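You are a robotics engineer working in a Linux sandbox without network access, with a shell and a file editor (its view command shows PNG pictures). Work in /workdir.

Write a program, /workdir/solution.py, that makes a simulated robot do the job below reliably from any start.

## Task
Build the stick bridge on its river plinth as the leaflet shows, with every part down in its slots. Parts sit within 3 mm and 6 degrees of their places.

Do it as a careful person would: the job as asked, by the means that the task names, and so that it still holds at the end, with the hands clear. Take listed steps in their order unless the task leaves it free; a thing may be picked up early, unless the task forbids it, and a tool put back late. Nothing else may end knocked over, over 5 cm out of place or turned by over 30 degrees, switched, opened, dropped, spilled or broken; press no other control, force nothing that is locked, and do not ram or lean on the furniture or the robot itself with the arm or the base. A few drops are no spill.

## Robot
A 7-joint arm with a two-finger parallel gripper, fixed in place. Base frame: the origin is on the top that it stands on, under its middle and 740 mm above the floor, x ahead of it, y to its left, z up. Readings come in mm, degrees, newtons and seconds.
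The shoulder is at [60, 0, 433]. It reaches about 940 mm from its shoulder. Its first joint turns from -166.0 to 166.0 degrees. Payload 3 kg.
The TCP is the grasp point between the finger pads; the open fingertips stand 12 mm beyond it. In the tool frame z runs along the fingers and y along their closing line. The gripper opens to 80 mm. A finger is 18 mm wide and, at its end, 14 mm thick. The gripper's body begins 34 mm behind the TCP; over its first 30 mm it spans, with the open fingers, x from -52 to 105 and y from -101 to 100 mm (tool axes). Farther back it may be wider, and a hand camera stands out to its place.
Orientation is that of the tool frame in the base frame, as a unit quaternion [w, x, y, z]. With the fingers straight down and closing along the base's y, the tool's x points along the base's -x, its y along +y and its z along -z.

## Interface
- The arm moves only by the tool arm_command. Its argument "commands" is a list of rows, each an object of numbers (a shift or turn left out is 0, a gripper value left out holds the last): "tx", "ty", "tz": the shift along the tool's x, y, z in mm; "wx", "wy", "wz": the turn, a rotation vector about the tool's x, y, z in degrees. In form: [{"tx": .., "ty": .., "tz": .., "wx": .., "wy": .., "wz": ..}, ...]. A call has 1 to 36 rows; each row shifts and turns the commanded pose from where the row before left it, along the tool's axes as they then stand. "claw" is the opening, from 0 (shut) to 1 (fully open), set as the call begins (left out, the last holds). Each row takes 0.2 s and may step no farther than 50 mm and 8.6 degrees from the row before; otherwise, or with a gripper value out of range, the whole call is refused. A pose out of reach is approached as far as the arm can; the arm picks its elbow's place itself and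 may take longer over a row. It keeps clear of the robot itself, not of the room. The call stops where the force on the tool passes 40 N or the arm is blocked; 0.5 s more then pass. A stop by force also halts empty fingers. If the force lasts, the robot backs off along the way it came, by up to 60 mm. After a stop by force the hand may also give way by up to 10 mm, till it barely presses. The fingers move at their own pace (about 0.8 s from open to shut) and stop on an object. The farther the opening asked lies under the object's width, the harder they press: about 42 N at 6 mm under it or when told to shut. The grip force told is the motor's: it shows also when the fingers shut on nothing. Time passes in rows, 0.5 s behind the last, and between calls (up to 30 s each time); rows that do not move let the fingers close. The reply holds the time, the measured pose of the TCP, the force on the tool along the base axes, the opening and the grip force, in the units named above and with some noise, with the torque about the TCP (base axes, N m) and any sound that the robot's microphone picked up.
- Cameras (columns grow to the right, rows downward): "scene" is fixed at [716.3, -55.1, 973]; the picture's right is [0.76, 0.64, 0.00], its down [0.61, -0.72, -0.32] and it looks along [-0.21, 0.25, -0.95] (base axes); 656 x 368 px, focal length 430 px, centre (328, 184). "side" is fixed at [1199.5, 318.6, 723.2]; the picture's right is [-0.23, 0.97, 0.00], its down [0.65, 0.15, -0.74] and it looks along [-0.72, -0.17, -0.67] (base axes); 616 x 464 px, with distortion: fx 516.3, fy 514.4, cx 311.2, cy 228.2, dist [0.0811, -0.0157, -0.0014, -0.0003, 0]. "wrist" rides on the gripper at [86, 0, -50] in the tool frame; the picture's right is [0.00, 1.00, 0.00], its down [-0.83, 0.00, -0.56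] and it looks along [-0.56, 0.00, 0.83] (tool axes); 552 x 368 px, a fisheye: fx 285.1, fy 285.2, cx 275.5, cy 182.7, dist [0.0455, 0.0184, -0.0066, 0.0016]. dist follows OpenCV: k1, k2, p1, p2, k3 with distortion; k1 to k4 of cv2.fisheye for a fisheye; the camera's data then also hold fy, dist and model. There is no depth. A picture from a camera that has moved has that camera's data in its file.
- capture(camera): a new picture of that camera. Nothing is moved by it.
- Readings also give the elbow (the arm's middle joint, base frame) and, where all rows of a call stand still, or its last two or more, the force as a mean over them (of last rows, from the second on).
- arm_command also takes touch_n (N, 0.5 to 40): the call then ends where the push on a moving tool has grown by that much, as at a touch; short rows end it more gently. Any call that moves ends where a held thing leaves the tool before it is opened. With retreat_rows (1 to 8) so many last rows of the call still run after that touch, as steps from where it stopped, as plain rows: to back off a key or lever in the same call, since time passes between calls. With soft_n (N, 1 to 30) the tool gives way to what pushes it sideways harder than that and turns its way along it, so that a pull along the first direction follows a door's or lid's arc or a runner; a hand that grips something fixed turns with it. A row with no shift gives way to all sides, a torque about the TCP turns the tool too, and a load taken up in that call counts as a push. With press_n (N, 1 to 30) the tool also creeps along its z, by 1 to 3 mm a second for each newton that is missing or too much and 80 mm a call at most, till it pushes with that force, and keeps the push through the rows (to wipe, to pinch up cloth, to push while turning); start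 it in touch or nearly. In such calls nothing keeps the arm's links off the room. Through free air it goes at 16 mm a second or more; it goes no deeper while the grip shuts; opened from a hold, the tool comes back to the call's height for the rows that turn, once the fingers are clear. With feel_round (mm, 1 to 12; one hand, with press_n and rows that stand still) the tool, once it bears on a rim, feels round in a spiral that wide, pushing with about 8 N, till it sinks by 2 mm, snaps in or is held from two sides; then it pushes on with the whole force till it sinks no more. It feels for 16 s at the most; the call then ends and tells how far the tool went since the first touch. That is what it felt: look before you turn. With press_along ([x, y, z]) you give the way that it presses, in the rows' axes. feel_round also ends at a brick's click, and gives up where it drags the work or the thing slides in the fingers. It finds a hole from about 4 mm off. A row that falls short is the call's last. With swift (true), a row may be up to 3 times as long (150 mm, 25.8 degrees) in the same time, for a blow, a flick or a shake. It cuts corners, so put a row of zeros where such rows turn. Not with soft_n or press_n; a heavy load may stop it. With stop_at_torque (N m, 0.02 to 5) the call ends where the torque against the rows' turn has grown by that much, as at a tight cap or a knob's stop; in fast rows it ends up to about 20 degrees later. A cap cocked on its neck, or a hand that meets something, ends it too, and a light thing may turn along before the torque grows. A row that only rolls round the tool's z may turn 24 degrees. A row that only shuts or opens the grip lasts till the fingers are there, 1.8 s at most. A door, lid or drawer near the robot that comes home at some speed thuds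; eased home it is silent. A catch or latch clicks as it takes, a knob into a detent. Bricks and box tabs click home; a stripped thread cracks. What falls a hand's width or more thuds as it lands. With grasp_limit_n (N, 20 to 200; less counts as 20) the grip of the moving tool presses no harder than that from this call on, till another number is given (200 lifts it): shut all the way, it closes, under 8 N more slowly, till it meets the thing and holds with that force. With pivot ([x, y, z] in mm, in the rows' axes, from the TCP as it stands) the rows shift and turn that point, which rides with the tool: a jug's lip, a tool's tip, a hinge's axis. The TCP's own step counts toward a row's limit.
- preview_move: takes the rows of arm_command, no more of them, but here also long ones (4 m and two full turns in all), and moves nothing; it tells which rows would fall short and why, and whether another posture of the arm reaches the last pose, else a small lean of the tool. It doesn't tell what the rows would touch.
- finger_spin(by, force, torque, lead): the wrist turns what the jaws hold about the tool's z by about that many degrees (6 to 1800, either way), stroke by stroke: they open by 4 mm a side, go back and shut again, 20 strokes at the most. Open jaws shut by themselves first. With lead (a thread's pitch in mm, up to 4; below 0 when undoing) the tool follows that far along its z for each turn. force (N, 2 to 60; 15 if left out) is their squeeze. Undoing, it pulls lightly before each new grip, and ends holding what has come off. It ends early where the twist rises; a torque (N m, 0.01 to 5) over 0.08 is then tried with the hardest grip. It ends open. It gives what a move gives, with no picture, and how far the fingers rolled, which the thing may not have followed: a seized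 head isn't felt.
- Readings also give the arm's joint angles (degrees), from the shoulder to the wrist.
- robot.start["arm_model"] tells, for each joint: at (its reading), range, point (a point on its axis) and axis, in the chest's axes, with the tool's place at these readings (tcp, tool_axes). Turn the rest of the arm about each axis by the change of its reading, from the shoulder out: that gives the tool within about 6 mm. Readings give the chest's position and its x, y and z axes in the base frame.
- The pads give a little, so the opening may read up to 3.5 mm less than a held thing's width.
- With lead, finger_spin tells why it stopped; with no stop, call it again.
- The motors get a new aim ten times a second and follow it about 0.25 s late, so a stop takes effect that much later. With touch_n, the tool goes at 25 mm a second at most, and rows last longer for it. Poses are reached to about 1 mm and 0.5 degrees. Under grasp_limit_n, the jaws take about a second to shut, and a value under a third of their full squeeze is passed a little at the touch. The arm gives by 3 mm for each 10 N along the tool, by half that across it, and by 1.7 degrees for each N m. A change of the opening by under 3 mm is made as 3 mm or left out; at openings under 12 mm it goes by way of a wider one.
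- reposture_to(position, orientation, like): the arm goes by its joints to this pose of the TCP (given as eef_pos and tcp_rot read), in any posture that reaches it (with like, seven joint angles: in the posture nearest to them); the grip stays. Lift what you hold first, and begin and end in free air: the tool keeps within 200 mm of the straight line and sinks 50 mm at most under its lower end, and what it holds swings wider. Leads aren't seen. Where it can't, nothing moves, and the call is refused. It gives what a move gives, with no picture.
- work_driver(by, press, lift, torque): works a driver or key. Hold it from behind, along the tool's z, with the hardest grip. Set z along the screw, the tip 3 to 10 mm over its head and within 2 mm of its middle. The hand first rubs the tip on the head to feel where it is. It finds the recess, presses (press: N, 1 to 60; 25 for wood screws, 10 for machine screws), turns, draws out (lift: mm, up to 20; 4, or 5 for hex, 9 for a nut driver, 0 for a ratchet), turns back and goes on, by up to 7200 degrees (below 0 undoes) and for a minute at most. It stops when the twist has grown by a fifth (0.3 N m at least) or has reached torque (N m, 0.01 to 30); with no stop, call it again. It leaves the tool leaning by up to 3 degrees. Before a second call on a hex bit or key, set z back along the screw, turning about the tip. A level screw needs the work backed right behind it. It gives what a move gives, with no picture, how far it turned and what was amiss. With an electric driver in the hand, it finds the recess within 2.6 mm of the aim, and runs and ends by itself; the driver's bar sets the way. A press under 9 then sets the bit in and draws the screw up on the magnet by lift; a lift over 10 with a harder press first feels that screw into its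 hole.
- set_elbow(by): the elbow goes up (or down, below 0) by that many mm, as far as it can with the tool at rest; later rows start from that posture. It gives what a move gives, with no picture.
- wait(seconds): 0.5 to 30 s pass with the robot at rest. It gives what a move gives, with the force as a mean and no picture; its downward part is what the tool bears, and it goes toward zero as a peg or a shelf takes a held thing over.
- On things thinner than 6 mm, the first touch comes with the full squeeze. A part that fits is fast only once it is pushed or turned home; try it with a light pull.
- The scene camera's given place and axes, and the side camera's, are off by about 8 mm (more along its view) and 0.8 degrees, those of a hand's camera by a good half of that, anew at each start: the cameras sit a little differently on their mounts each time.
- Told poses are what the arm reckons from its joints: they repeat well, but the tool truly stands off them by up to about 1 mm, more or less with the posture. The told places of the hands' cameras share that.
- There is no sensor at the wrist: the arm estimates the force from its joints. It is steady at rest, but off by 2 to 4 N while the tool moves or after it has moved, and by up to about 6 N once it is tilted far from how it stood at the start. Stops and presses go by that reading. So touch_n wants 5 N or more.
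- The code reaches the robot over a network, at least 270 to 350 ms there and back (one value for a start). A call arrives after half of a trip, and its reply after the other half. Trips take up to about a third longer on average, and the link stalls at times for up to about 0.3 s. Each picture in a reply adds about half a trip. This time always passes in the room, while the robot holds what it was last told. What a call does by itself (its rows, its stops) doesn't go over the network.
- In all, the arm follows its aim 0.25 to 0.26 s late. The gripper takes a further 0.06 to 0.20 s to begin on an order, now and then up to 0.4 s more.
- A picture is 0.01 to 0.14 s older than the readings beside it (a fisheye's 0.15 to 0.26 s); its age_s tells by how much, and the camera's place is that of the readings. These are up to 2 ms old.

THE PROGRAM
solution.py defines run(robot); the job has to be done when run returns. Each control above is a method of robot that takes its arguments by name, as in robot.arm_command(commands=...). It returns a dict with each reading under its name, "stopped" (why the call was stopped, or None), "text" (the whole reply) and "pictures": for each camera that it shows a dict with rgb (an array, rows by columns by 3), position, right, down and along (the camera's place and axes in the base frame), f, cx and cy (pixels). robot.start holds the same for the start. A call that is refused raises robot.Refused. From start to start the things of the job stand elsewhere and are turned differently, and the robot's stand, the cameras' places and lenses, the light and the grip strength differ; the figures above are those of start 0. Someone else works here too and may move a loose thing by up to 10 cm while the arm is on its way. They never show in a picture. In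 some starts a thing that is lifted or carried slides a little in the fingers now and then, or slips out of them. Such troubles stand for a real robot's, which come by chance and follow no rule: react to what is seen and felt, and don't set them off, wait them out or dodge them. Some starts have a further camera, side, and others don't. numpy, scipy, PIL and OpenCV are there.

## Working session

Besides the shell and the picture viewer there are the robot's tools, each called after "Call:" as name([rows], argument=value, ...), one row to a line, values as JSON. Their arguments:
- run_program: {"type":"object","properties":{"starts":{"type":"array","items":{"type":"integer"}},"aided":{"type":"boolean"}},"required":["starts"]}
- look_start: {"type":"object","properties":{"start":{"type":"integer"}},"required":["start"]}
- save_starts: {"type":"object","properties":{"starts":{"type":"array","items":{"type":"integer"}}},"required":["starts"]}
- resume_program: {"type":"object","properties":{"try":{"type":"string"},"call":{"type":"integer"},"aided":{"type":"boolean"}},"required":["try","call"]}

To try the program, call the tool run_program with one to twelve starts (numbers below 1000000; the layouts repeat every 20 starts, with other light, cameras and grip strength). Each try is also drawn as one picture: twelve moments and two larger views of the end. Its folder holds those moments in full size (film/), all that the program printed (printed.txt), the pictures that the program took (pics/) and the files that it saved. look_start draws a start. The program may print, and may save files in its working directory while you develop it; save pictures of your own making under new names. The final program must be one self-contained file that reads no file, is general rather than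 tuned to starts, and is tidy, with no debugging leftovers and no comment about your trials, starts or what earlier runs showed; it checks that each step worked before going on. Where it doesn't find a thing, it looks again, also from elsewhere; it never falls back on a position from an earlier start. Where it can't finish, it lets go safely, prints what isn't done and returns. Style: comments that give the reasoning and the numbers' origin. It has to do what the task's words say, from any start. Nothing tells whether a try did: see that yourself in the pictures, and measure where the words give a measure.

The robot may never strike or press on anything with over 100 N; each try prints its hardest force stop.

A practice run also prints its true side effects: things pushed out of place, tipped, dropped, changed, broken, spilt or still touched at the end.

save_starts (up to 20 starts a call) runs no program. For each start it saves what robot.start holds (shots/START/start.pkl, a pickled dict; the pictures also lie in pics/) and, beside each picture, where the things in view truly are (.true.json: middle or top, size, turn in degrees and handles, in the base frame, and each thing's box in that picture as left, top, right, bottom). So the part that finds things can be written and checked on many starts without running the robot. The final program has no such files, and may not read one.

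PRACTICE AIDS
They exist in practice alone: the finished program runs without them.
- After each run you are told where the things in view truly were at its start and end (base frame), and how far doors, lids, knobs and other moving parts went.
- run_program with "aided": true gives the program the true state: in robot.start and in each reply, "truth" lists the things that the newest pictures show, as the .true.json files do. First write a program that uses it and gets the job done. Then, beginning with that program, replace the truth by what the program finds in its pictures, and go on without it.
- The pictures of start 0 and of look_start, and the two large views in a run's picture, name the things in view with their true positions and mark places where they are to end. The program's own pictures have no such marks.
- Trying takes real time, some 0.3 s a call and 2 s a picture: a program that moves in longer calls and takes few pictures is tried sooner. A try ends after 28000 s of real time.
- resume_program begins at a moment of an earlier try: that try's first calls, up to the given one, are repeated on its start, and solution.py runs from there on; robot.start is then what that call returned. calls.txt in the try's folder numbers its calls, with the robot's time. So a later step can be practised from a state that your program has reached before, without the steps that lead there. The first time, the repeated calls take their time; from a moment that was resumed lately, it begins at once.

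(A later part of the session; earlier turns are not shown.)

```bash
cd /workdir && cat src/c_search.py src/e_scene.py
```

```text
# ----------------------------------------------------------------------------------------- search

class Plan:
    """A level grid over the table, on which pictures are laid out as if seen from straight above."""

    def __init__(self, frame, half_x, half_y, cell):
        self.frame, self.cell = frame, cell
        self.x, self.y = np.meshgrid(np.arange(-half_x, half_x + 1, cell),
                                     np.arange(-half_y, half_y + 1, cell))

    def points(self, z):
        flat = np.stack([self.x, self.y, np.zeros(self.x.shape)], -1)
        return moved(self.frame, flat) * (1, 1, 0) + (0, 0, z)

    def layer(self, views, colour, z, known=()):
        """Where at height z all pictures that have a say show a colour: the things that high."""
        points = self.points(z)
        least = np.full(self.x.shape, 2, np.float32)
        for view in views:
            pixels = view.pixels(points)
            shown = sample(view.uncovered(known), pixels) > 0
            least[shown] = np.minimum(least, sample(view.colours[colour], pixels))[shown]
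        return np.where(least > 1, 0, least)

    def stencil(self, outlines, yaw, grow=0):
        """Convex outlines, turned by yaw about the stencil's middle and grown by so many mm."""
        half = int((max(np.linalg.norm(o[:, :2], axis=1).max() for o in outlines) + 15) / self.cell)
        fine = np.zeros((8 * half + 4,) * 2, np.uint8)       # four times as fine, for soft borders
        for outline in outlines:
            corners = moved(pose(turn=(0, 0, yaw)), outline)[:, :2] * 4 / self.cell + 4 * half + 1.5
            cv2.fillConvexPoly(fine, cv2.convexHull(corners.round().astype(np.int32)), 1)
        inside = cv2.distanceTransform(1 - fine, cv2.DIST_L2, 3) <= 4 * grow / self.cell
        return cv2.resize(inside.astype(np.float32), (2 * half + 1,) * 2, interpolation=cv2.INTER_AREA)

    def matches(self, layer, outlines, count, turns=180):
        """The level poses where the layer fills the outlines best and a rim round them least."""
        radius = max(np.linalg.norm(o[:, :2], axis=1).max() for o in outlines)
        yaws = np.arange(0, turns, min(8, np.degrees(2.5 * self.cell / radius)))
        best, best_yaw = np.full(layer.shape, -1.0), np.zeros(layer.shape)
        for yaw in yaws:
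            inside = self.stencil(outlines, yaw)
            rim = self.stencil(outlines, yaw, 13) - self.stencil(outlines, yaw, 4)
            score = cv2.filter2D(layer, -1, inside / inside.sum() - 1.5 * rim / rim.sum(),
                                 borderType=cv2.BORDER_REPLICATE)
            best_yaw[score > best] = yaw
            best = np.maximum(best, score)
        found = []
        for _ in range(count):
            peak = np.unravel_index(best.argmax(), best.shape)
            T = pose((self.x[peak], self.y[peak], 0), (0, 0, best_yaw[peak]))
            found.append((best[peak], raised(self.frame, -self.frame[2, 3]) @ T))
            off = np.abs(moved(inv(T), np.dstack([self.x, self.y, 0 * self.x])))
            best[(off[..., 0] < 0.7 * radius) & (off[..., 1] < 15)] = -1      # the same thing again
        return found


def locate(shape, T, views, others, reach, turn, spread):
    """Finds a shape that lies within reach mm and turn degrees of T: its pose and share of edges."""
    step, at = max(reach / 5, 1), pose(moved(T, shape.middle))
    turned = [at @ pose(turn=(0, 0, a)) @ inv(at) @ T
              for a in either_way(turn, np.degrees(step / shape.radius))]
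    shifts = [pose((x, y, 0)) for x, y in itertools.product(either_way(reach, step), repeat=2)]
    poses = (np.array(shifts)[:, None] @ turned).reshape(-1, 4, 4)
    return best_fit(shape, poses, step, views, others, spread)


def pin_down(shape, T, views, others, spread):
    """As locate, for a stencil's match: that of a long part may be far off along its length."""
    T, _ = locate(shape, T, views, others, 5, 5, spread)
    slid = [T @ pose((x, 0, 0)) for x in either_way(0.4 * shape.radius, 1)]
    return best_fit(shape, slid, 1, views, others, spread)


def jittered(shape, poses, step):
    """Poses of a shape, shifted and turned at random so that its corners move by about step mm."""
    size = shape.high - shape.middle
    levers = np.hypot(np.roll(size, 1), np.roll(size, 2))
    jitter = np.tile(np.eye(4), (len(poses), 1, 1))
    jitter[:, :3, :3] = Rotation.from_rotvec(RANDOM.normal(0, step / levers, (len(poses), 3))).as_matrix()
    jitter[:, :3, 3] = RANDOM.normal(0, step, (len(poses), 3))
    return poses @ pose(shape.middle) @ jitter @ pose(-shape.middle)


def overturns(shape):
    """No turn, and a half turn about a shape's length."""
    return [pose(shape.middle, (a, 0, 0)) @ pose(-shape.middle) for a in (0, 180)]


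class Space:
    """A block of cells over the table, for finding a part that may lie in any way.

    A cell is 1 where all pictures show the part's colour, and -1 where one picture rules it out or
    where there is no room. Pixels that a known part of that colour covers have no say. Nor has the
    colour where it shows beside the board, for the floor and the leaflet may look like wood.
    """

    CELL = 2.5

    def __init__(self, middle, half, views, colour, alike, unlike, firm, board):
        self.low = np.array([*(middle[:2] - half), 0])
        counts = (np.array([2 * half, 2 * half, 150]) / self.CELL).astype(int)
        self.cells = (self.low + self.CELL * np.moveaxis(np.indices(counts), 0, -1)).astype(np.float32)
        self.views, self.firm, self.solid = views, firm, [*alike, *unlike, *firm]
        says = []
        for view in views:
            say = (2 * view.colours[colour] - 1) * view.uncovered(alike)
            say = np.where(view.uncovered(unlike), say, say.clip(0))
            say, rays = sample(say, view.pixels(self.cells)), self.cells - view.camera[:3, 3]
            behind = self.cells - rays * self.cells[..., 2:] / rays[..., 2:].clip(None, -1)
            says.append(np.where(over_board(moved(inv(board), behind), 25), say, say.clip(None, 0)))
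        against = np.min(says, 0).clip(-1, 0)
        self.value = against + (1 + against) * np.mean(np.clip(says, 0, 1), 0)
        for shape, T in self.solid:
            corners = moved(T, shape.corners)
            near = np.all((self.cells > corners.min(0)) & (self.cells < corners.max(0)), -1)
            inside = shape.distance(moved(inv(T), self.cells[near])) < -1
            self.value[near] = np.where(inside, -1, self.value[near])

    def score(self, shape, poses):
        """High where a shape is filled and has nothing around it."""
        def values(points):
            at = points @ poses[:, :3, :3].transpose(0, 2, 1) + poses[:, None, :3, 3]
            at = np.moveaxis((at - self.low) / self.CELL, -1, 0)
            return map_coordinates(self.value, at, order=1, cval=-1)

        return values(shape.inner).mean(1) - values(shape.around).clip(0).mean(1)

    def breed(self, shape, rest):
        """A pose that scores well, bred from random ones that begin with the turn rest."""
        chance = self.value.clip(0.001).ravel().astype(float) ** 3
        cells = self.cells.reshape(-1, 3)[RANDOM.choice(chance.size, 4000, p=chance / chance.sum())]
        poses = np.array([pose(cell, (0, 0, RANDOM.uniform(0, 360))) @ rest
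                          @ pose(-RANDOM.choice(shape.inner)) for cell in cells])
        # A truss nearly covers itself when it is moved by some bays or half bays, or turned over.
        leaps = np.array([pose((x, 0, 0)) @ turn
                          for x in either_way(shape.radius, 2) for turn in overturns(shape)])
        for step in np.geomspace(5, 0.4, 16):
            best = poses[np.argsort(-self.score(shape, poses))[:len(poses) // 15]]
            poses = np.vstack([best, jittered(shape, np.resize(best, (1200, 4, 4)), step), best[0] @ leaps])
        return poses[0]

    def rests(self, shape, T):
        """Whether a shape neither cuts into what is firm nor floats, by more than a rough fit's error."""
        def gap(things):
            over_table = moved(T, shape.corners)[:, 2].min()
            return min(over_table, *(clearance(shape, T, *thing) for thing in things))

        return gap(self.firm) > -4 and gap(self.solid) < 5

    def polish(self, shape, T):
        near = jittered(shape, np.array([T] * 3000), 2)
        slid = [T @ pose((x, 0, 0)) for x in either_way(0.15 * shape.radius, 1)]
        T, share = best_fit(shape, [*slid, *near], 1.5, self.views, self.solid, (3, 3, 3, 4, 4, 4))
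        return T, share * self.rests(shape, T)

    def find(self, shape):
        """The pose in which a shape shows best, and its share of edges.

        The colours bring it near. Which side is down they can hardly tell, but the edges can.
        """
        found = []
        for turn in ((0, 0, 0), (90, 0, 0), (-90, 0, 0), (180, 0, 0), (0, 90, 0)):
            found.append(self.polish(shape, self.breed(shape, pose(turn=turn))))
            debug('   hunt', turn, vec(found[-1][0]), found[-1][1])
        T, _ = max(found, key=lambda fitted: fitted[1])
        found += [self.polish(shape, T @ turn) for turn in overturns(shape)]
        return max(found, key=lambda fitted: fitted[1])


# -------------------------------------------------------------------------- what is on the table

class Part:
    """A part of the kit where it was last seen, and the slot that it sits in, if any."""

    def __init__(self, kind, T):
        self.kind, self.shape, self.T, self.slot = kind, SHAPES[kind], T, None

    def __str__(self):
        return f'{self.kind} at {pose_name(self.T)}'


class Slot:
    """A part's place in the plinth's frame, how deep it goes in, and where other slots bear it."""

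    def __init__(self, kind, place, yaw, depth, bearers=()):
        self.kind, self.T, self.depth, self.bearers = kind, pose(place, (0, 0, yaw)), depth, bearers
        self.part = None

    def __str__(self):
        return f'{self.kind} at {pose_name(self.T)} of the plinth'


def bridge_slots():
    """The leaflet's steps, in its order."""
    seat = POCKET_Z + PIER_SEAT
    piers = [Slot('pier', (x, 0, POCKET_Z), 90, 7) for x in (-2 * BAY, 0, 2 * BAY)]
    decks = [Slot('deck', (x, 0, seat), 0, 10, pair) for x, pair in ((-BAY, piers[:2]), (BAY, piers[1:]))]
    trusses = [Slot('truss', (0, y, seat), 0, 10, piers) for y in (TRUSS_Y, -TRUSS_Y)]
    ties = [Slot('tie', (x, 0, seat + TRUSS_TOP - TIE_TEETH), 90, 7, trusses) for x in (0, -BAY, BAY)]
    return piers + decks + trusses + ties


def like(T, other):
    """Of a part's two equal poses, the one that is turned like the other pose."""
    return T if T[:3, 0] @ other[:3, 0] > 0 else T @ HALF_TURN


def misfit(shape, T, goal):
    """How far the corners of a placed shape lie from those at its goal, along the base axes."""
    return moved(like(T, goal), shape.corners) - moved(goal, shape.corners)


# What shows of each part from above: its colour, a level in it, and its half sizes at that level.
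LOOKS = {'tie': ('yellow', 12, 48, 6), 'deck': ('wood', 8, 55, 25), 'pier': ('wood', 30, 42, 11),
         'truss': ('wood', TRUSS_TOP - 3, 90, 4)}
STRAY = 120       # a part is sought this far from where it was: someone may move it by 100 mm
LYING = (3, 3, 0.3, 0.2, 0.2, 3)      # how far a fit may shift and turn a part that lies level
# A right fit finds 0.45 to 1 of its edges, a wrong one under 0.4. From afar a right one may find as
# few as 0.3, so there the colour has to agree as well.
LIKELY, SURE = 0.3, 0.4
MOST_SHIFT, MOST_SKEW = 2.5, 5        # the task allows 3 mm and 6 degrees; the rest is for the fit's error


class Scene:
    """Finds the plinth and the parts, and keeps track of them."""

    def __init__(self, robot, arm):
        self.robot, self.arm = robot, arm
        self.plinth, self.calibrated = None, False
        self.parts, self.racks, self.slots = [], [], bridge_slots()
        self.last_seen = []       # where parts were that have since gone missing

    def placed(self, but=None):
        """All known things as placed shapes."""
        return [(SHAPES['plinth'], self.plinth), *((p.shape, p.T) for p in self.parts if p is not but)]

    def built(self):
        """The plinth and what sits in it."""
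        return [(SHAPES['plinth'], self.plinth), *((p.shape, p.T) for p in self.parts if p.slot)]

    def fixtures(self):
        return [(BOARD, self.plinth), (STAND, np.eye(4)), *self.racks]

    def loose(self):
        return [p for p in self.parts if not p.slot]

    def missing(self, kind):
        return sum(s.kind == kind for s in self.slots) - sum(p.kind == kind for p in self.parts)

    def headroom(self, points):
        """How far points lie over the slope behind the board that is left to the leaflet.

        The leaflet's foot is farther back than the board's edge, and it leans away at over 35 degrees.
        """
        _, y, z = np.moveaxis(moved(inv(self.plinth), points), -1, 0)
        return z - np.clip((y - BOARD.high[1]) / 0.7, -50, LEAFLET_TOP)

    def fixed_view(self, camera='scene'):
        picture = self.robot.capture(camera=camera)['pictures'][camera]
        return View(picture, camera_pose(picture))

    # The plinth, and the camera's mount.

    def spot_plinth(self, view, plan):
        """The pose of the largest patch of paint, if it is about the plinth's size."""
        layer = plan.layer([view], 'paint', BOARD_Z + 11)
        score, T = plan.matches(layer, [SHAPES['plinth'].corners], 1)[0]
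        return raised(T, BOARD_Z) if score > 0.35 else None     # a plinth in full view scores 0.7

    def find_plinth(self):
        """Finds the plinth in a room camera or from one of several places, and goes over it."""
        arm, table = self.arm, Plan(pose((400, 0, 0)), 700, 900, 5)
        arm.move(raised(arm.tool, max(HIGH - arm.tool[2, 3], 0)), opening=FULL_OPENING)
        views = [View(p, camera_pose(p)) for p in self.robot.start['pictures'].values()]
        for bearing in (0, 50, -50, None):
            for T in (self.spot_plinth(view, table) for view in views):
                if T is not None:
                    arm.move(tool_pose((*T[:2, 3], HIGH), heading(T[:3, 3] - SHOULDER) + 105, 15))
                    view = arm.look()
                    T = self.spot_plinth(view, Plan(T, 300, 300, 3))
                    if T is not None:
                        self.plinth, share = locate(SHAPES['plinth'], T, [view], [], 8, 3,
                                                    (8, 8, 8, 1, 1, 3))
                        if share > SURE:
                            return view
            if bearing is not None:
                place = moved(pose(SHOULDER * (1, 1, 0), (0, 0, bearing)), np.array([400, 0, 400]))
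                arm.move(tool_pose(place, bearing, 15))
                views = [arm.look(), self.fixed_view()]
        raise Stuck('the plinth was not found')

    def calibrate(self, overview):
        """Measures the camera's mount and the plinth's pose, from four sides; gives the views.

        An error of the mount turns with the hand while the plinth stays, so the two come apart.
        """
        arm, shape, views = self.arm, SHAPES['plinth'], []
        outward = heading(self.plinth[:3, 3] - SHOULDER)
        for roll, lean, z in ((105, 0, 170), (185, 20, 170), (15, 20, 150), (-75, -10, 170)):
            arm.move(tool_pose((*self.plinth[:2, 3], z), outward + roll, lean))
            views.append(arm.look())
        sights = [locate(shape, self.plinth, [view], [], 16, 1.5, (5, 5, 8, 1, 1, 2))[0] for view in views]

        def plinth(x):
            return self.plinth @ pose(x[6:9], x[9:])

        def seen_in(view, x):
            """Where the plinth shows to a camera that is taken to sit on its told mount."""
            return view.camera @ inv(view.camera @ pose(x[:3], x[3:6])) @ plinth(x)

        # The unknowns are the mount's error, as large as the camera's data allow, and the plinth's pose:
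        # it lies level on the board.
        self.plinth = pose((*self.plinth[:2, 3], BOARD_Z), (0, 0, heading(self.plinth[:3, 0])))
        spread = np.array([6, 6, 6, 0.7, 0.7, 0.7, 10, 10, 0.3, 0.1, 0.1, 2])
        rough = least_squares(lambda x: np.concatenate(
            [misfit(shape, T, seen_in(view, x))[:8].ravel() for view, T in zip(views, sights)]
            + [x / spread]), np.zeros(12), loss='soft_l1').x
        x, share = adjust([(shape, np.eye(4))], views, lambda x, view: seen_in(view, rough + x),
                          spread, [])
        if share < SURE:
            raise Retry("the pictures of the plinth don't agree")
        x += rough
        self.plinth, arm.mount, self.calibrated = plinth(x), arm.mount @ pose(x[:3], x[3:6]), True
        views.append(overview)
        for view in views:
            view.camera = view.tool @ arm.mount
        # The plinth's y is to point at the leaflet: that is the side with less board.
        plan = Plan(self.plinth, 300, 250, 5)
        if np.sum(plan.layer(views, 'board', BOARD_Z) * plan.y) > 0:
            self.plinth = self.plinth @ HALF_TURN
        debug('calibrated', x, share, pose_name(self.plinth), heading(self.plinth[:3, 0]))
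        return views

    def register(self, view, others):
        """Corrects a view by what is built; gives the arm's error there, which changes with posture."""
        frame = pose(view.tool[:3, 3])
        error, share = fit_group(self.built(), frame, [view], others, (0.7, 0.7, 0.7, 0.1, 0.1, 0.2))
        debug('  registered', vec(inv(frame) @ error @ frame), share)
        if share < SURE:
            return np.eye(4)
        view.camera = inv(error) @ view.camera
        view.blockers = [(shape, inv(error) @ T) for shape, T in view.blockers]
        return error

    # The parts.

    def search(self, kind, views):
        """Adds the parts of this kind that the pictures show and that aren't known yet."""
        colour, level, length, width = LOOKS[kind]
        shape, plan = SHAPES[kind], Plan(self.plinth, 480, 300, 2)
        for rest in (RACK_Z, BOARD_Z) if kind in RACKS else (BOARD_Z,):
            if not self.missing(kind):
                break
            layer = plan.layer(views, colour, rest + level, self.placed()[1:])
            outline = box((-length, length), (-width, width), (0,))
            for score, T in plan.matches(layer, [outline], self.missing(kind) + 3):
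                if self.missing(kind) and score > 0.2:      # a stencil is only a hint; the fit decides
                    T, share = pin_down(shape, raised(T, rest), views, self.placed(), LYING)
                    filled = np.concatenate([view.filled(shape, T, colour, self.placed()) for view in views])
                    debug('  candidate', kind, score, vec(inv(self.plinth) @ T), share, np.mean(filled))
                    if share > LIKELY and np.mean(filled) > 0.85 \
                            and not any(overlap(shape, T, *other) for other in self.placed()):
                        self.parts.append(Part(kind, T))
                        self.racks += [(RACKS[kind], T)] if rest == RACK_Z else []

    def hunt(self, kind, place, views):
        """Adds a part that lies in any way near a place; tells whether there was one."""
        shape, colour = SHAPES[kind], LOOKS[kind][0]
        alike = [p for p in self.parts if colour == 'wood' or p.kind == kind]       # ties are wood too
        space = Space(place, STRAY + shape.radius, views, colour, [(p.shape, p.T) for p in alike],
                      [(p.shape, p.T) for p in self.parts if p not in alike],
                      [(SHAPES['plinth'], self.plinth), *self.fixtures()], self.plinth)
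        T, share = space.find(shape)
        debug('HUNT', kind, vec(inv(self.plinth) @ T), share)
        keep(views, [*self.placed(), (shape, T)])
        if share > SURE:
            self.parts.append(Part(kind, T))
        return share > SURE

    def refresh(self, place, views):
        """Measures the loose parts near a place anew, for a falling part may have knocked them."""
        for part in self.loose():
            if part.shape.distance(moved(inv(part.T), np.array([[*place[:2], part.T[2, 3]]])))[0] < STRAY:
                T, share = locate(part.shape, part.T, views, self.placed(part), 6, 8, LYING)
                debug('  refreshed', part, vec(inv(part.T) @ T), share)
                part.T = T
                if share < LIKELY:
                    self.forget([part])

    def forget(self, parts):
        for part in parts:
            self.parts.remove(part)
            self.last_seen.append(part.T[:3, 3])
            if part.slot:
                part.slot.part = None

    def gone(self, view):
        """The loose parts that this picture should show, by over 40 of their 150 points, and doesn't."""
        seen = [(p, view.filled(p.shape, p.T, LOOKS[p.kind][0], self.placed(p))) for p in self.loose()]
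        return [p for p, filled in seen if len(filled) > 40 and filled.mean() < 0.6]

    def check_seat(self, part, slot, views):
        """Measures a part that was let go in a slot; if it is down in its place, it counts as built."""
        errors = [self.register(view, [(part.shape, part.T)]) for view in views]
        goal, others = like(self.goal(slot), part.T), self.placed(part)
        poses = [goal @ pose((x, y, z), (0, a, 0)) for x, y, z, a in itertools.product(
            either_way(3, 1), either_way(2, 1), range(8), either_way(4, 60 / part.shape.radius))]
        part.T, share = best_fit(part.shape, poses, 1, views, others, (2, 2, 2, 3, 2, 2), goal)
        height, (shift, turn) = misfit(part.shape, part.T, goal)[:, 2].max(), apart(part.T, goal)
        debug('  placed' if share > LIKELY and height < 2 else 'UNSEATED', slot, vec(inv(goal) @ part.T), height, share)
        keep(views, self.placed())
        if share < LIKELY or max(height, shift) > MOST_SHIFT or turn > MOST_SKEW:
            return False
        # Down on its seat it lies level, but a truss may lean in its slots.
        x, y, _ = moved(inv(goal), part.T[:3, 3])
        lean, _, yaw = turn_of(inv(goal) @ part.T) * (part.kind == 'truss', 0, 1)
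        spread = (1, 1, 0.1, 2 if part.kind == 'truss' else 0.1, 0.05, 1)
        part.T, share = fit(part.shape, goal @ pose((x, y, 0), (lean, 0, yaw)), views, others, spread, goal)
        debug('   level', vec(inv(goal) @ part.T), share)
        part.slot, slot.part = slot, part
        # The plinth has play in its cleats, and the pushes shift it.
        shift = np.mean([moved(error, goal[:3, 3]) - goal[:3, 3] for error in errors], axis=0) * (1, 1, 0)
        self.plinth = pose(shift) @ self.plinth
        for built in self.parts:
            built.T = pose(shift) @ built.T if built.slot else built.T
        return True

    def displaced(self, views):
        """The built parts that aren't where they were; one that bears another is known by that one."""
        for view in views:
            self.register(view, [(p.shape, p.T) for p in self.loose()])
        covered = {bearer for slot in self.slots if slot.part for bearer in slot.bearers}
        found = []
        for part in (slot.part for slot in self.slots if slot.part and slot not in covered):
            T, share = fit(part.shape, part.T, views, self.placed(part), (2, 2, 2, 2, 2, 2))
            debug('  inspected', part.slot, vec(inv(part.T) @ T), share)
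            if share < LIKELY or np.abs(misfit(part.shape, T, part.T)).max() > MOST_SHIFT:
                found.append(part)
        return found

    def goal(self, slot):
        """A slot's pose, shifted and turned along with the parts that bear it."""
        planned = self.plinth @ slot.T
        if not slot.bearers:
            return planned
        contacts, shifts = [], []
        for bearer in slot.bearers:
            # The two cross at right angles, and meet at the height of the bearer's seat.
            at = bearer.T[:3, 3] + bearer.T[:3, 0] * (bearer.T[:3, 0] @ (slot.T - bearer.T)[:3, 3])
            at = moved(self.plinth, np.array([*at[:2], slot.T[2, 3] + 5]))
            drawn = self.plinth @ bearer.T
            contacts.append(moved(inv(planned), at)[0])
            shifts.append((moved(like(bearer.part.T, drawn) @ inv(drawn), at) - at) @ planned[:3, :3])
        shift = np.mean(shifts, axis=0)
        slope = np.polyfit(contacts, np.array(shifts)[:, 1], 1)[0]
        return planned @ pose((*shift[:2], 0), (0, 0, np.degrees(slope)))
```

```bash
cd /workdir && cat dev/lib.py dev/ed.py dev/drop.py; ls runs | tail -30; ls dev
```

```text
import glob,pickle,sys,time,json
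exec(''.join(open(f).read() for f in sorted(glob.glob('/workdir/src/*.py'))))
def overlay(view,things,sc=3,crop=None,g=0.8,others=()):
    im=cv2.resize(np.clip((view.picture['rgb'][...,::-1]/255.)**g*255,0,255).astype(np.uint8),None,fx=sc,fy=sc,interpolation=cv2.INTER_CUBIC)
    for i,(sh,T) in enumerate(things):
        p,t=view.edges(sh,T,list(things)+list(others))
        if not len(p): continue
        at,n=view.across(p,t,T); m,c=view.match(at,n,1.5)
        for a,nn,mm,cc in zip(at,n,m,c):
            q=(a+0.5)*sc-0.5; tt=nn[::-1]*(1,-1)*sc*0.8
            col=(0,255,0) if abs(mm)<0.5 and cc>.5 else (255,255,0) if abs(mm)<1 and cc>.5 else (255,0,255)
            cv2.line(im,tuple(((q-tt)*16).astype(int)),tuple(((q+tt)*16).astype(int)),col,1,cv2.LINE_AA,4)
    for sh,T in view.blockers:
        for a in view.pixels(sh.points,T): cv2.circle(im,tuple((a*sc).astype(int)),1,(0,0,255),-1)
    if crop: im=im[crop[2]*sc:crop[3]*sc,crop[0]*sc:crop[1]*sc]
    return im
def grid(ims,cols):
    h=max(i.shape[0] for i in ims);w=max(i.shape[1] for i in ims)
    ims=[cv2.copyMakeBorder(i,0,h-i.shape[0],0,w-i.shape[1],0) for i in ims]
    while len(ims)%cols: ims.append(np.zeros_like(ims[0]))
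    return np.vstack([np.hstack(ims[i:i+cols]) for i in range(0,len(ims),cols)])
def vec(T): return np.r_[T[:3,3],turn_of(T)].round(2)
np.set_printoptions(suppress=True,linewidth=200)
def debug(*a): print(*(f'{x:.2f}' if isinstance(x, (float, np.floating)) else x for x in a))
def keep(*a): pass
class End(Exception): pass
class Replay:
    """Gives the recorded replies in order."""
    class Refused(Exception): pass
    def __init__(s,run,upto=10**9):
        s.start,s.log,s.kept=pickle.load(open(glob.glob(f'/workdir/runs/{run:03d}_*/log.pkl' if isinstance(run,int) else f'/workdir/runs/{run}/log.pkl')[0],'rb')); s.i=0; s.upto=upto
    def __getattr__(s,name):
        def call(**kw):
            if s.i>=min(len(s.log),s.upto): raise End()
            n,k,r=s.log[s.i]; s.i+=1
            if n!=name: raise End(f'call {s.i}: {name} but log has {n}')
            return r
        return call
def kept(run,ids=None,sc=2):
    R=Replay(run); ims=[]
    for i,C,th in R.kept:
        if ids is None or i in ids:
            p=list(R.log[i-1][2]['pictures'].values())[0]
            im=overlay(View(p,C),[(SHAPES[k],T) for k,T in th],sc); cv2.putText(im,str(i),(5,25),0,0.9,(0,0,255),2); ims.append(im)
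    return ims
def pics(run,ids,sc=1):
    R=Replay(run); ims=[]
    for i in ids:
        im=cv2.resize(list(R.log[i-1][2]['pictures'].values())[0]['rgb'][...,::-1],None,fx=sc,fy=sc,interpolation=cv2.INTER_CUBIC); cv2.putText(im,str(i),(5,25),0,0.9,(0,0,255),2); ims.append(im)
    return ims
def sub(f,a,b,n=1):
    f='/workdir/src/'+f; s=open(f).read(); assert a in s,(f,a); open(f,'w').write(s.replace(a,b,n))
def cut(f,a,b,new):
    f='/workdir/src/'+f; s=open(f).read(); i=s.index(a); j=s.index(b,i); open(f,'w').write(s[:i]+new+s[j:])


# ---- practice harness: lets parts fall on the way, to exercise the recovery
DROPS = dict(pier=0, deck=0, truss=2, tie=0); CANT = 0.35
_travel = Builder.travel
_rng = None
def travel(self, goal, opening=None):
    global _rng
    if _rng is None: _rng = np.random.default_rng(int(abs(self.arm.mount[0, 3]) * 1e4))
    p = self.load
    if p and DROPS[p.kind] and self.grip.final and getattr(self, '_fresh', 0) != sum(bool(s.part) for s in self.scene.slots) + 1:
        self._fresh = sum(bool(s.part) for s in self.scene.slots) + 1
        DROPS[p.kind] -= 1
        up, *over = self.arch(self.arm.tool, goal, self.load, self.held)
        self.arm.move(up)
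        path, T = [], up
        for g in over:
            path += steps(T, g, 40, 8.4); T = g
        k = int(_rng.integers(0, len(path)))
        if _rng.random() < CANT and p.kind in ('pier',):
            T = raised(path[k], 15) @ pose(turn=(_rng.choice((-1, 1)) * 33, 0, 0))
            if self.fits(T, 40, p): path = path[:k] + [raised(path[k], 15), T]; k += 2
        if k: self.arm.move(*path[:k])
        self.arm.move(*(path[k:k + 3] or [self.arm.tool]), opening=self.grip.width + 25)
        self.arm.move(raised(self.arm.tool, 40))
        self.arm.set_opening(0)
        self.check_load()
    return _travel(self, goal, opening)
Builder.travel = travel
_work = Builder.work_on
def work_on(self, slot):
    if not any(DROPS.values()) and slot.kind not in KINDS: raise Stuck('harness done')
    return _work(self, slot)
KINDS = [k for k in DROPS if DROPS[k]]
Builder.work_on = work_on
029_start227
029_start229
029_start231
029_start235
030_start242
030_start246
030_start247
030_start251
031_start247
032_start247
033_start247
034_start247
035_start262
035_start263
035_start267
035_start275
036_start300
036_start301
036_start302
036_start303
036_start304
036_start306
036_start307
036_start308
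036_start309
036_start310
036_start311
036_start312
037_start304
038_start304
base.py
cam.py
drop.py
dump.py
ed.py
ex1.py
ex2.py
ex3.py
gridfit.py
hunt.py
lib.py
mont.py
orth.py
posed.pkl
replay.py
show.py
snap.py
t1.py
t10.py
t11.py
t12.py
t13.py
t14.py
t2.py
t3.py
t4.py
t5.py
t6.py
t7.py
t8.py
t9.py
tail.py
truss.py
truss2.py
unused.py
```

```bash
cd /workdir && grep -n "truss" runs/036_start304/debug.txt | head -5; awk '/TAKE truss/{f=1} f' runs/036_start304/debug.txt | cut -c1-170 | head -40; echo ----; awk '/TAKE truss/{f=1} f' runs/036_start311/debug.txt | grep -v registered| cut -c1-170 | head -60
```

```text
10:[19]   candidate truss 0.77 [-280.94  -40.23    7.12    0.06    0.39   90.15] 0.54 1.00
11:[19]   candidate truss 0.69 [-215.4   -40.16    7.86    0.23    0.23   89.98] 0.55 1.00
12:[19] parts tie at (756, 465, 19) tie at (675, 476, 19) tie at (767, 384, 19) deck at (617, 427, 27) deck at (719, 326, 27) pier at (574, 162, 19) pier at (489, 77, 18) pier at (659, 247, 18) truss at (312, 27, 26) truss at (358, 73, 27)
129:[244] TAKE truss at (358, 73, 27) [-28.5   0.   60.5   0.  180.    0. ] [0. 0. 0.]
133:[255] SLIDE truss [-2.34  0.2   1.97 -0.21  0.73 -0.04] 0.55
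[244] TAKE truss at (358, 73, 27) [-28.5   0.   60.5   0.  180.    0. ] [0. 0. 0.]
[247]   close look [ 0.84  0.24  0.12 -0.14 -0.11 -0.03] 0.59
[251]   gripped 5.30 [-0.45 -0.07 -0.45  0.1  -0.04 -0.03]
[255]   registered [ 0.24  0.29  0.17  0.01 -0.01 -0.13] 0.59
[255] SLIDE truss [-2.34  0.2   1.97 -0.21  0.73 -0.04] 0.55
[259]      ! arm_command stopped in row 8: the force on the tool changed by as much a  [-0.8, 0.8, -0.5]
[260]      ! arm_command stopped in row 4: the force on the tool changed by as much a  [-0.2, 1.1, -0.8]
[261]      ! arm_command stopped in row 6: the force on the tool changed by as much a  [-0.4, 1.5, -0.9]
[262]      ! arm_command stopped in row 4: the force on the tool changed by as much a  [0.8, 0.8, -0.9]
[262]   pushed to [-0.15  0.14 -3.92 -0.01 -0.1   0.32]
[263]   registered [-0.34 -0.01 -0.49  0.01 -0.03 -0.03] 0.75
[263] SLIDE truss [-1.3   0.16  2.89  0.32  0.08 -0.03] 0.55
[263]   seat [1.01 0.4  1.68] [2.54 1.94 1.79]
[268]   registered [-0.39 -0.35 -0.53 -0.01  0.01 -0.16] 0.68
[268]   registered [-0.41 -0.41 -0.2   0.   -0.02 -0.15] 0.57
[268]   placed truss at (0, 33, 34) of the plinth [-0.31 -0.55  0.19 -0.18 -0.05 -0.32] 0.31 0.61
[268]    level [-0.33 -0.47  0.03 -0.15 -0.   -0.29] 0.60
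[271] TAKE truss at (312, 27, 26) [-28.5    0.    61.05   0.   170.     0.  ] [0. 0. 0.]
[274]   close look [ 0.69 -0.31  0.37 -0.1  -0.15 -0.22] 0.65
[277]   gripped 5.30 [-0.33 -0.06 -0.48  0.41 -0.02 -0.03]
[281]   registered [-0.13  0.17 -0.18  0.    0.07 -0.19] 0.61
[281]   in hand truss [ 0.05  0.36 -0.87  0.4  -0.44 -0.12] 0.72
[286]   pushed to [ 0.07 -0.45 -0.71  0.13  0.   -0.2 ]
[287]   registered [-0.02  0.49  0.05 -0.03  0.09 -0.05] 0.66
[287]   in hand truss [ 0.24  0.03 -0.15 -0.04  0.02  0.03] 0.74
[287]   seat [-0.21 -1.03  0.4 ] [ 0.07 -0.87  0.83]
[292]   registered [-0.39  0.12 -0.24  0.04  0.01 -0.05] 0.60
[292]   registered [ 0.02 -0.19 -0.07  0.05  0.    0.01] 0.62
[292]   placed truss at (0, -33, 34) of the plinth [-0.53 -0.58  0.44 -0.06 -0.04 -0.08] 0.54 0.62
[292]    level [-0.54 -0.42  0.1   0.02  0.01 -0.05] 0.61
[295] TAKE tie at (675, 476, 19) [   0.      0.     17.55   -0.   -170.     -0.  ] [  2.6    0.   -14.77]
[298]   close look [-0.13  1.32  0.24  0.04 -0.15 -0.2 ] 0.72
[301]   gripped 11.10 [-0.02  0.54 -0.07 -0.01 -0.32  0.33]
[305]   registered [ 0.09 -0.11  0.14  0.07 -0.03  0.01] 0.60
[305] SLIDE tie [-0.95  0.37  2.09 -0.01 -0.23 -0.23] 0.89
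[308]   pushed to [-0.04  0.24  0.67  0.04 -0.25  0.17]
[309]   registered [ 0.09 -0.14 -0.15 -0.03 -0.05 -0.02] 0.62
[309]   in hand tie [-0.05  0.01 -0.02 -0.07 -0.1  -0.03] 0.89
[309]   seat [-0.33 -0.23 -0.64] [-0.05  0.07 -0.08]
[314]   registered [-0.02 -0.2   0.19  0.07 -0.01  0.01] 0.60
----
[162] TAKE truss at (351, 205, 27) [  28.5   -0.    60.5 -180.     0.     0. ] [0. 0. 0.]
[164]   close look [ 0.04 -0.32  0.14 -0.1   0.15 -0.21] 0.67
[167]   gripped 5.20 [ 0.34 -0.1   0.37 -0.02 -0.22  0.33]
[171]   in hand truss [-0.66  0.34  0.25 -0.57 -0.27 -0.26] 0.71
[174]      ! arm_command stopped in row 7: the force on the tool changed by as much a  [1.1, 1.9, 1.3]
[175]      ! arm_command stopped in row 4: the force on the tool changed by as much a  [1.3, 1.7, 1.1]
[175]   pushed to [-0.08 -0.31 -9.08  0.06 -0.21  0.42]
[176]   in hand truss [ 0.27  0.03 -0.33  0.03 -0.24  0.01] 0.71
[176]   seat [-0.25  0.55  8.18] [ 1.09  1.43 11.1 ]
[176] AGAIN truss at (279, 422, 63) 8.18 11.10
[178]   in hand truss [-0.2   0.    0.22  0.07  0.01  0.01] 0.70
[180]      ! arm_command stopped in row 7: the force on the tool changed by as much a  [0.9, 2.1, 0.2]
[181]      ! arm_command stopped in row 4: the force on the tool changed by as much a  [0.8, 3.0, -0.1]
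[181]   pushed to [-0.97 -0.26 -8.61  0.08  0.16 -0.15]
[182]   in hand truss [ 0.39 -0.05 -0.18 -0.27 -0.13 -0.05] 0.72
[182]   seat [-0.58  0.29  8.67] [-0.05  0.46  9.23]
[182] AGAIN truss at (279, 421, 62) 8.67 9.23
[184]   in hand truss [-0.28  0.03  0.18  0.14 -0.22  0.03] 0.73
[189]      ! arm_command stopped in row 4: the force on the tool changed by as much a  [1.8, 2.7, 2.7]
[190]      ! arm_command stopped in row 5: the force on the tool changed by as much a  [0.5, 3.6, 3.2]
[190]   pushed to [  0.9    0.1  -10.05  -0.05  -0.04  -0.36]
[191]   in hand truss [-0.36  0.06  0.16  0.26 -0.73 -0.02] 0.70
[191]   seat [ 0.53 -1.14  8.84] [ 2.41 -0.02 12.55]
[191] AGAIN truss at (281, 421, 64) 8.84 12.55
[193]   in hand truss [ 0.46  0.   -0.27  0.05  0.4  -0.02] 0.71
[198]   pushed to [-0.03 -0.24 -0.1   0.17 -0.12 -0.17]
[199]   in hand truss [-0.12 -0.13 -0.01  0.27 -0.25  0.19] 0.69
[199]   seat [-0.73  0.33 -0.28] [-0.01  0.81  1.39]
[204]   placed truss at (0, 33, 34) of the plinth [ 0.61  0.13  0.26  0.16 -0.07 -0.04] 0.43 0.68
[204]    level [ 0.55  0.19  0.11  0.2  -0.03 -0.04] 0.68
[207] TAKE truss at (351, 140, 27) [  28.5   -0.    60.5 -180.     0.     0. ] [0. 0. 0.]
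[209]   close look [ 0.19 -0.46  0.33 -0.08  0.29 -0.03] 0.68
[212]   gripped 5.20 [ 0.16 -0.01 -0.5  -0.26  0.14  0.05]
[216]   in hand truss [ 0.41  0.41 -0.57 -0.21 -0.44 -0.31] 0.70
[221]      ! arm_command stopped in row 11: the force on the tool changed by as much   [1.4, 1.2, 1.4]
[222]   pushed to [-0.21  0.31 -0.64  0.16 -0.28  0.05]
[223]   in hand truss [-1.64 -0.12  0.92  0.04 -0.48  0.13] 0.68
[223]   seat [-0.5   1.71 -1.68] [-0.18  2.65  1.6 ]
[228]   placed truss at (0, -33, 34) of the plinth [-0.05 -0.26  0.35  0.13  0.04  0.04] 0.44 0.69
[228]    level [-0.07 -0.15  0.12  0.2  -0.    0.02] 0.69
[231] TAKE tie at (291, 713, 19) [  0.   0.  17.   0. 180.   0.] [0. 0. 0.]
[234]   close look [-0.84  0.31 -0.18 -0.    0.03 -0.01] 0.92
[237]   gripped 11.00 [ 0.4   0.04 -0.2  -0.01  0.51 -0.34]
[241]   in hand tie [-0.28  0.27  0.3   0.18 -0.36  0.07] 0.83
[246]   pushed to [ 0.03 -0.29  0.21  0.21  0.3   0.04]
[247]   in hand tie [-0.04  0.04  0.05 -0.01  0.01 -0.12] 0.80
[247]   seat [-0.1   0.28 -0.26] [-0.03  0.36  0.26]
[252]   placed tie at (0, 0, 88) of the plinth [-0.07 -0.64  0.21 -1.32  0.48 -0.04] 0.72 0.89
[252]    level [ 0.04 -0.43  0.02 -0.01  0.01 -0.05] 0.88
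[255] TAKE tie at (420, 713, 19) [  10.      0.     17.39   -0.   -150.     -0.  ] [ 0. -0.  0.]
[258]   close look [-0.81  0.26  0.42  0.   -0.1   0.01] 0.96
[261]   gripped 11.00 [-0.48  0.19 -0.35  0.3  -0.02 -0.25]
[265]   in hand tie [ 0.15  0.22 -0.48  0.07  0.31 -0.07] 0.98
[270]      ! arm_command stopped in row 10: the force on the tool changed by as much   [-0.4, 1.7, 1.9]
[271]      ! arm_command stopped in row 3: the force on the tool changed by as much a  [0.4, 2.2, 3.0]
[271]   pushed to [ 0.58 -0.04 -0.94  0.25 -0.1   0.03]
[272]   in hand tie [-0.1   0.03  0.22  0.06  0.02 -0.01] 0.98
[272]   seat [-0.23 -0.25  0.57] [-0.19  0.15  0.65]
[277]   placed tie at (-57, 0, 88) of the plinth [ 0.31 -0.36  0.14 -1.74  0.41  0.23] 0.64 0.90
[277]    level [ 0.29 -0.04  0.03 -0.01  0.    0.32] 0.86
```

```bash
cd /workdir && grep -h "SLIDE" runs/03[0-6]*/debug.txt runs/02[5-9]*/debug.txt | cut -c1-120 | awk '{k=$3; print}' | sort -k3,3 | awk '{print}' | grep -v "truss" | head -60; grep -h "SLIDE truss" runs/03[0-6]*/debug.txt runs/02[5-9]*/debug.txt | wc -l
```

```text
[102] SLIDE deck [-0.34  0.19  4.98 -0.01 -0.4  -0.05] 0.69
[132] SLIDE deck [-0.08  0.52  4.9   0.25  0.27 -0.07] 0.74
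[149] SLIDE deck [-0.01  0.09 -0.08  0.17 -0.26  0.08] 0.50
[150] SLIDE deck [ 0.29  0.12  0.82  0.15 -3.2  -0.09] 0.77
[230] SLIDE deck [ 0.02  0.34  4.22 -0.07 -0.1  -0.02] 0.80
[38] SLIDE pier [ 0.28  0.01  0.48 -0.33 -4.17  0.11] 0.88
[40] SLIDE pier [-0.4   0.08 -0.05 -0.01  3.13  0.04] 0.80
[200] SLIDE tie [-1.74 -0.13  4.44 -0.24 -9.49  0.26] 0.98
[210] SLIDE tie [ 0.32  0.13 -0.07  0.26 -2.59 -0.01] 0.91
[219] SLIDE tie [ 3.52 -0.11  2.09  0.32  1.13 -0.38] 0.99
[223] SLIDE tie [ 3.37  0.21  2.55 -0.33  0.96  0.38] 0.98
[226] SLIDE tie [-1.25 -0.08 -2.2   0.23  0.26 -0.46] 0.96
[227] SLIDE tie [ 3.3  -0.03  2.09  0.15  0.89 -0.18] 0.99
[229] SLIDE tie [ 2.22 -0.11  0.79 -0.06  0.68  0.24] 0.98
[243] SLIDE tie [ 3.95 -0.14  4.05  0.2  -9.4  -0.28] 0.97
[244] SLIDE tie [ 2.07  0.45 -0.11 -0.07  1.27  0.06] 0.99
[247] SLIDE tie [-1.67 -0.13  3.6  -0.05 -9.79  0.06] 0.93
[248] SLIDE tie [ 0.32 -0.03 -2.03  0.07  0.72 -0.05] 0.98
[249] SLIDE tie [ 4.38  0.09 -2.53  0.05 -6.26 -0.08] 0.99
[250] SLIDE tie [-2.75  0.42 -0.47 -0.09  2.58  0.27] 0.98
[251] SLIDE tie [ 3.05  0.14  2.33 -0.31  1.45  0.37] 0.98
[252] SLIDE tie [-3.47 -0.16  1.31 -0.26 -2.84  0.28] 0.99
[254] SLIDE tie [ 2.35 -0.17  0.08  0.34  0.82 -0.34] 0.97
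[259] SLIDE tie [ 2.39  0.08  2.5   0.25  0.28 -0.28] 0.98
[289] SLIDE tie [-1.87  0.03  3.76 -0.34 -9.88  0.47] 0.98
[305] SLIDE tie [-0.95  0.37  2.09 -0.01 -0.23 -0.23] 0.89
[331] SLIDE tie [ -0.49  -0.26   1.9   -0.4  -10.9    0.44] 0.94
[333] SLIDE tie [ 3.37  0.12 -0.94  0.04 -5.79 -0.24] 0.97
35
```

```bash
cd /workdir && grep "SLIDE truss" runs/03[0-6]*/debug.txt runs/02[5-9]*/debug.txt | sed 's/runs\///; s/\/debug.txt//' | cut -c1-110; grep -c AGAIN runs/03[5-6]*/debug.txt | sed 's/runs\///; s/\/debug.txt//' | tr '\n' ' '; ls runs/037_start304 runs/038_start304; cat runs/037_start304/printed.txt | cut -c1-200 | head -20
```

```text
030_start247:[169] SLIDE truss [ 1.42 -0.11  0.47  1.06  2.48  0.39] 0.67
030_start247:[171] SLIDE truss [-0.87  0.04 -0.79 -0.28 -2.9  -0.23] 0.66
035_start267:[145] SLIDE truss [-0.12  0.14  2.38  0.06  5.45  0.22] 0.75
035_start275:[171] SLIDE truss [-2.13 -0.19  2.55 -0.15  3.21  0.22] 0.74
036_start304:[255] SLIDE truss [-2.34  0.2   1.97 -0.21  0.73 -0.04] 0.55
036_start304:[263] SLIDE truss [-1.3   0.16  2.89  0.32  0.08 -0.03] 0.55
036_start308:[177] SLIDE truss [-0.83  0.12  3.07  0.11  4.14 -0.06] 0.66
036_start309:[315] SLIDE truss [-0.07  0.09  2.65  0.3   4.09 -0.41] 0.70
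036_start310:[186] SLIDE truss [-1.    0.22  2.69 -0.24  2.94  0.14] 0.65
036_start312:[157] SLIDE truss [-2.14 -0.02  1.18 -0.03 -0.62 -0.02] 0.50
036_start312:[165] SLIDE truss [-1.25  0.08  0.8   0.21 -0.74 -0.04] 0.49
036_start312:[172] SLIDE truss [ 1.03 -0.1  -0.71 -0.26 -3.32  0.18] 0.57
036_start312:[174] SLIDE truss [-0.2   0.04  0.15  0.08 -0.05 -0.05] 0.48
036_start312:[183] SLIDE truss [ 2.29 -0.1  -1.91 -0.05  0.06  0.11] 0.54
036_start312:[185] SLIDE truss [-2.35  0.14  1.32  0.03 -0.95 -0.23] 0.54
036_start312:[192] SLIDE truss [ 0.43  0.1  -0.31  0.24  0.26 -0.11] 0.49
036_start312:[199] SLIDE truss [-0.09  0.04  0.05  0.02 -0.15 -0.05] 0.47
036_start312:[201] SLIDE truss [-0.08  0.03  0.05 -0.01 -0.13 -0.05] 0.50
036_start312:[298] SLIDE truss [-2.56 -0.1   1.64 -0.27 -1.24 -0.05] 0.51
036_start312:[305] SLIDE truss [ 0.93  0.18 -0.68  0.28 -3.27 -0.08] 0.58
036_start312:[316] SLIDE truss [-0.48 -0.4   0.71 -0.24  1.2   0.53] 0.48
036_start312:[318] SLIDE truss [ 1.17 -0.54  4.53  0.95 -6.72  0.91] 0.45
036_start312:[320] SLIDE truss [-0.88 -0.15  0.48 -0.49 -0.91 -0.18] 0.46
036_start312:[325] SLIDE truss [ 0.16  0.17 -0.33  0.82  2.13  0.36] 0.35
036_start312:[358] SLIDE truss [-2.03 -1.53  0.38  0.45  0.02  1.35] 0.50
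036_start312:[365] SLIDE truss [ 0.66 -0.28 -3.6  -0.24 -2.53  0.32] 0.61
036_start312:[376] SLIDE truss [ 0.21  0.02 -0.04 -0.15 -3.16  0.04] 0.60
036_start312:[397] SLIDE truss [ 0.09  0.54 -1.35 -1.6  -3.38 -1.99] 0.60
036_start312:[399] SLIDE truss [ 1.53 -0.01  0.14 -0.05 -3.28  0.22] 0.62
025_start100:[220] SLIDE truss [ 0.23 -0.2   0.94  0.14  2.95 -0.08] 0.66
026_start203:[171] SLIDE truss [1.31 0.14 3.34 0.03 5.18 0.45] 0.64
026_start203:[181] SLIDE truss [ 2.4  -0.03 -0.01  0.2   3.25  0.27] 0.62
026_start203:[189] SLIDE truss [-2.    0.14 -0.25 -0.2  -2.42 -0.29] 0.60
026_start206:[181] SLIDE truss [-0.58  0.07  2.35 -0.06  0.69  0.13] 0.66
026_start211:[136] SLIDE truss [ 1.57  0.2  -1.18 -0.56  2.38  0.31] 0.66
035_start262:0 035_start263:0 035_start267:0 035_start275:0 036_start300:0 036_start301:0 036_start302:0 036_start303:0 036_start304:1 036_start306:0 036_start307:0 036_start308:0 036_start309:0 036_start310:1 036_start311:3 036_start312:12 runs/037_start304:
calls.txt
film
film.png
pics
printed.txt
solution.py

runs/038_start304:
calls.txt
film
film.png
pics
printed.txt
solution.py
start None [{'name': 'bridge pier', 'centre': [401.0, 173.0, 43.0], 'yaw': -135.0, 'tilt': 0, 'foot_top_z': [23.0, 63.0]}, {'name': 'bridge pier', 'centre': [563.0, 335.0, 43.0], 'yaw': 45.0, 'tilt': 
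0 None [{'name': 'bridge pier', 'centre': [401.0, 173.0, 43.0], 'yaw': -135.0, 'tilt': 0, 'foot_top_z': [23.0, 63.0]}, {'name': 'bridge pier', 'centre': [563.0, 335.0, 43.0], 'yaw': 45.0, 'tilt': 0, '
1 None [{'name': 'bridge pier', 'centre': [401.0, 173.0, 43.0], 'yaw': -135.0, 'tilt': 0, 'foot_top_z': [23.0, 63.0]}, {'name': 'bridge pier', 'centre': [563.0, 335.0, 43.0], 'yaw': 45.0, 'tilt': 0, '
2 None [{'name': 'bridge pier', 'centre': [401.0, 173.0, 43.0], 'yaw': -135.0, 'tilt': 0, 'foot_top_z': [23.0, 63.0]}, {'name': 'bridge pier', 'centre': [563.0, 335.0, 43.0], 'yaw': 45.0, 'tilt': 0, '
```

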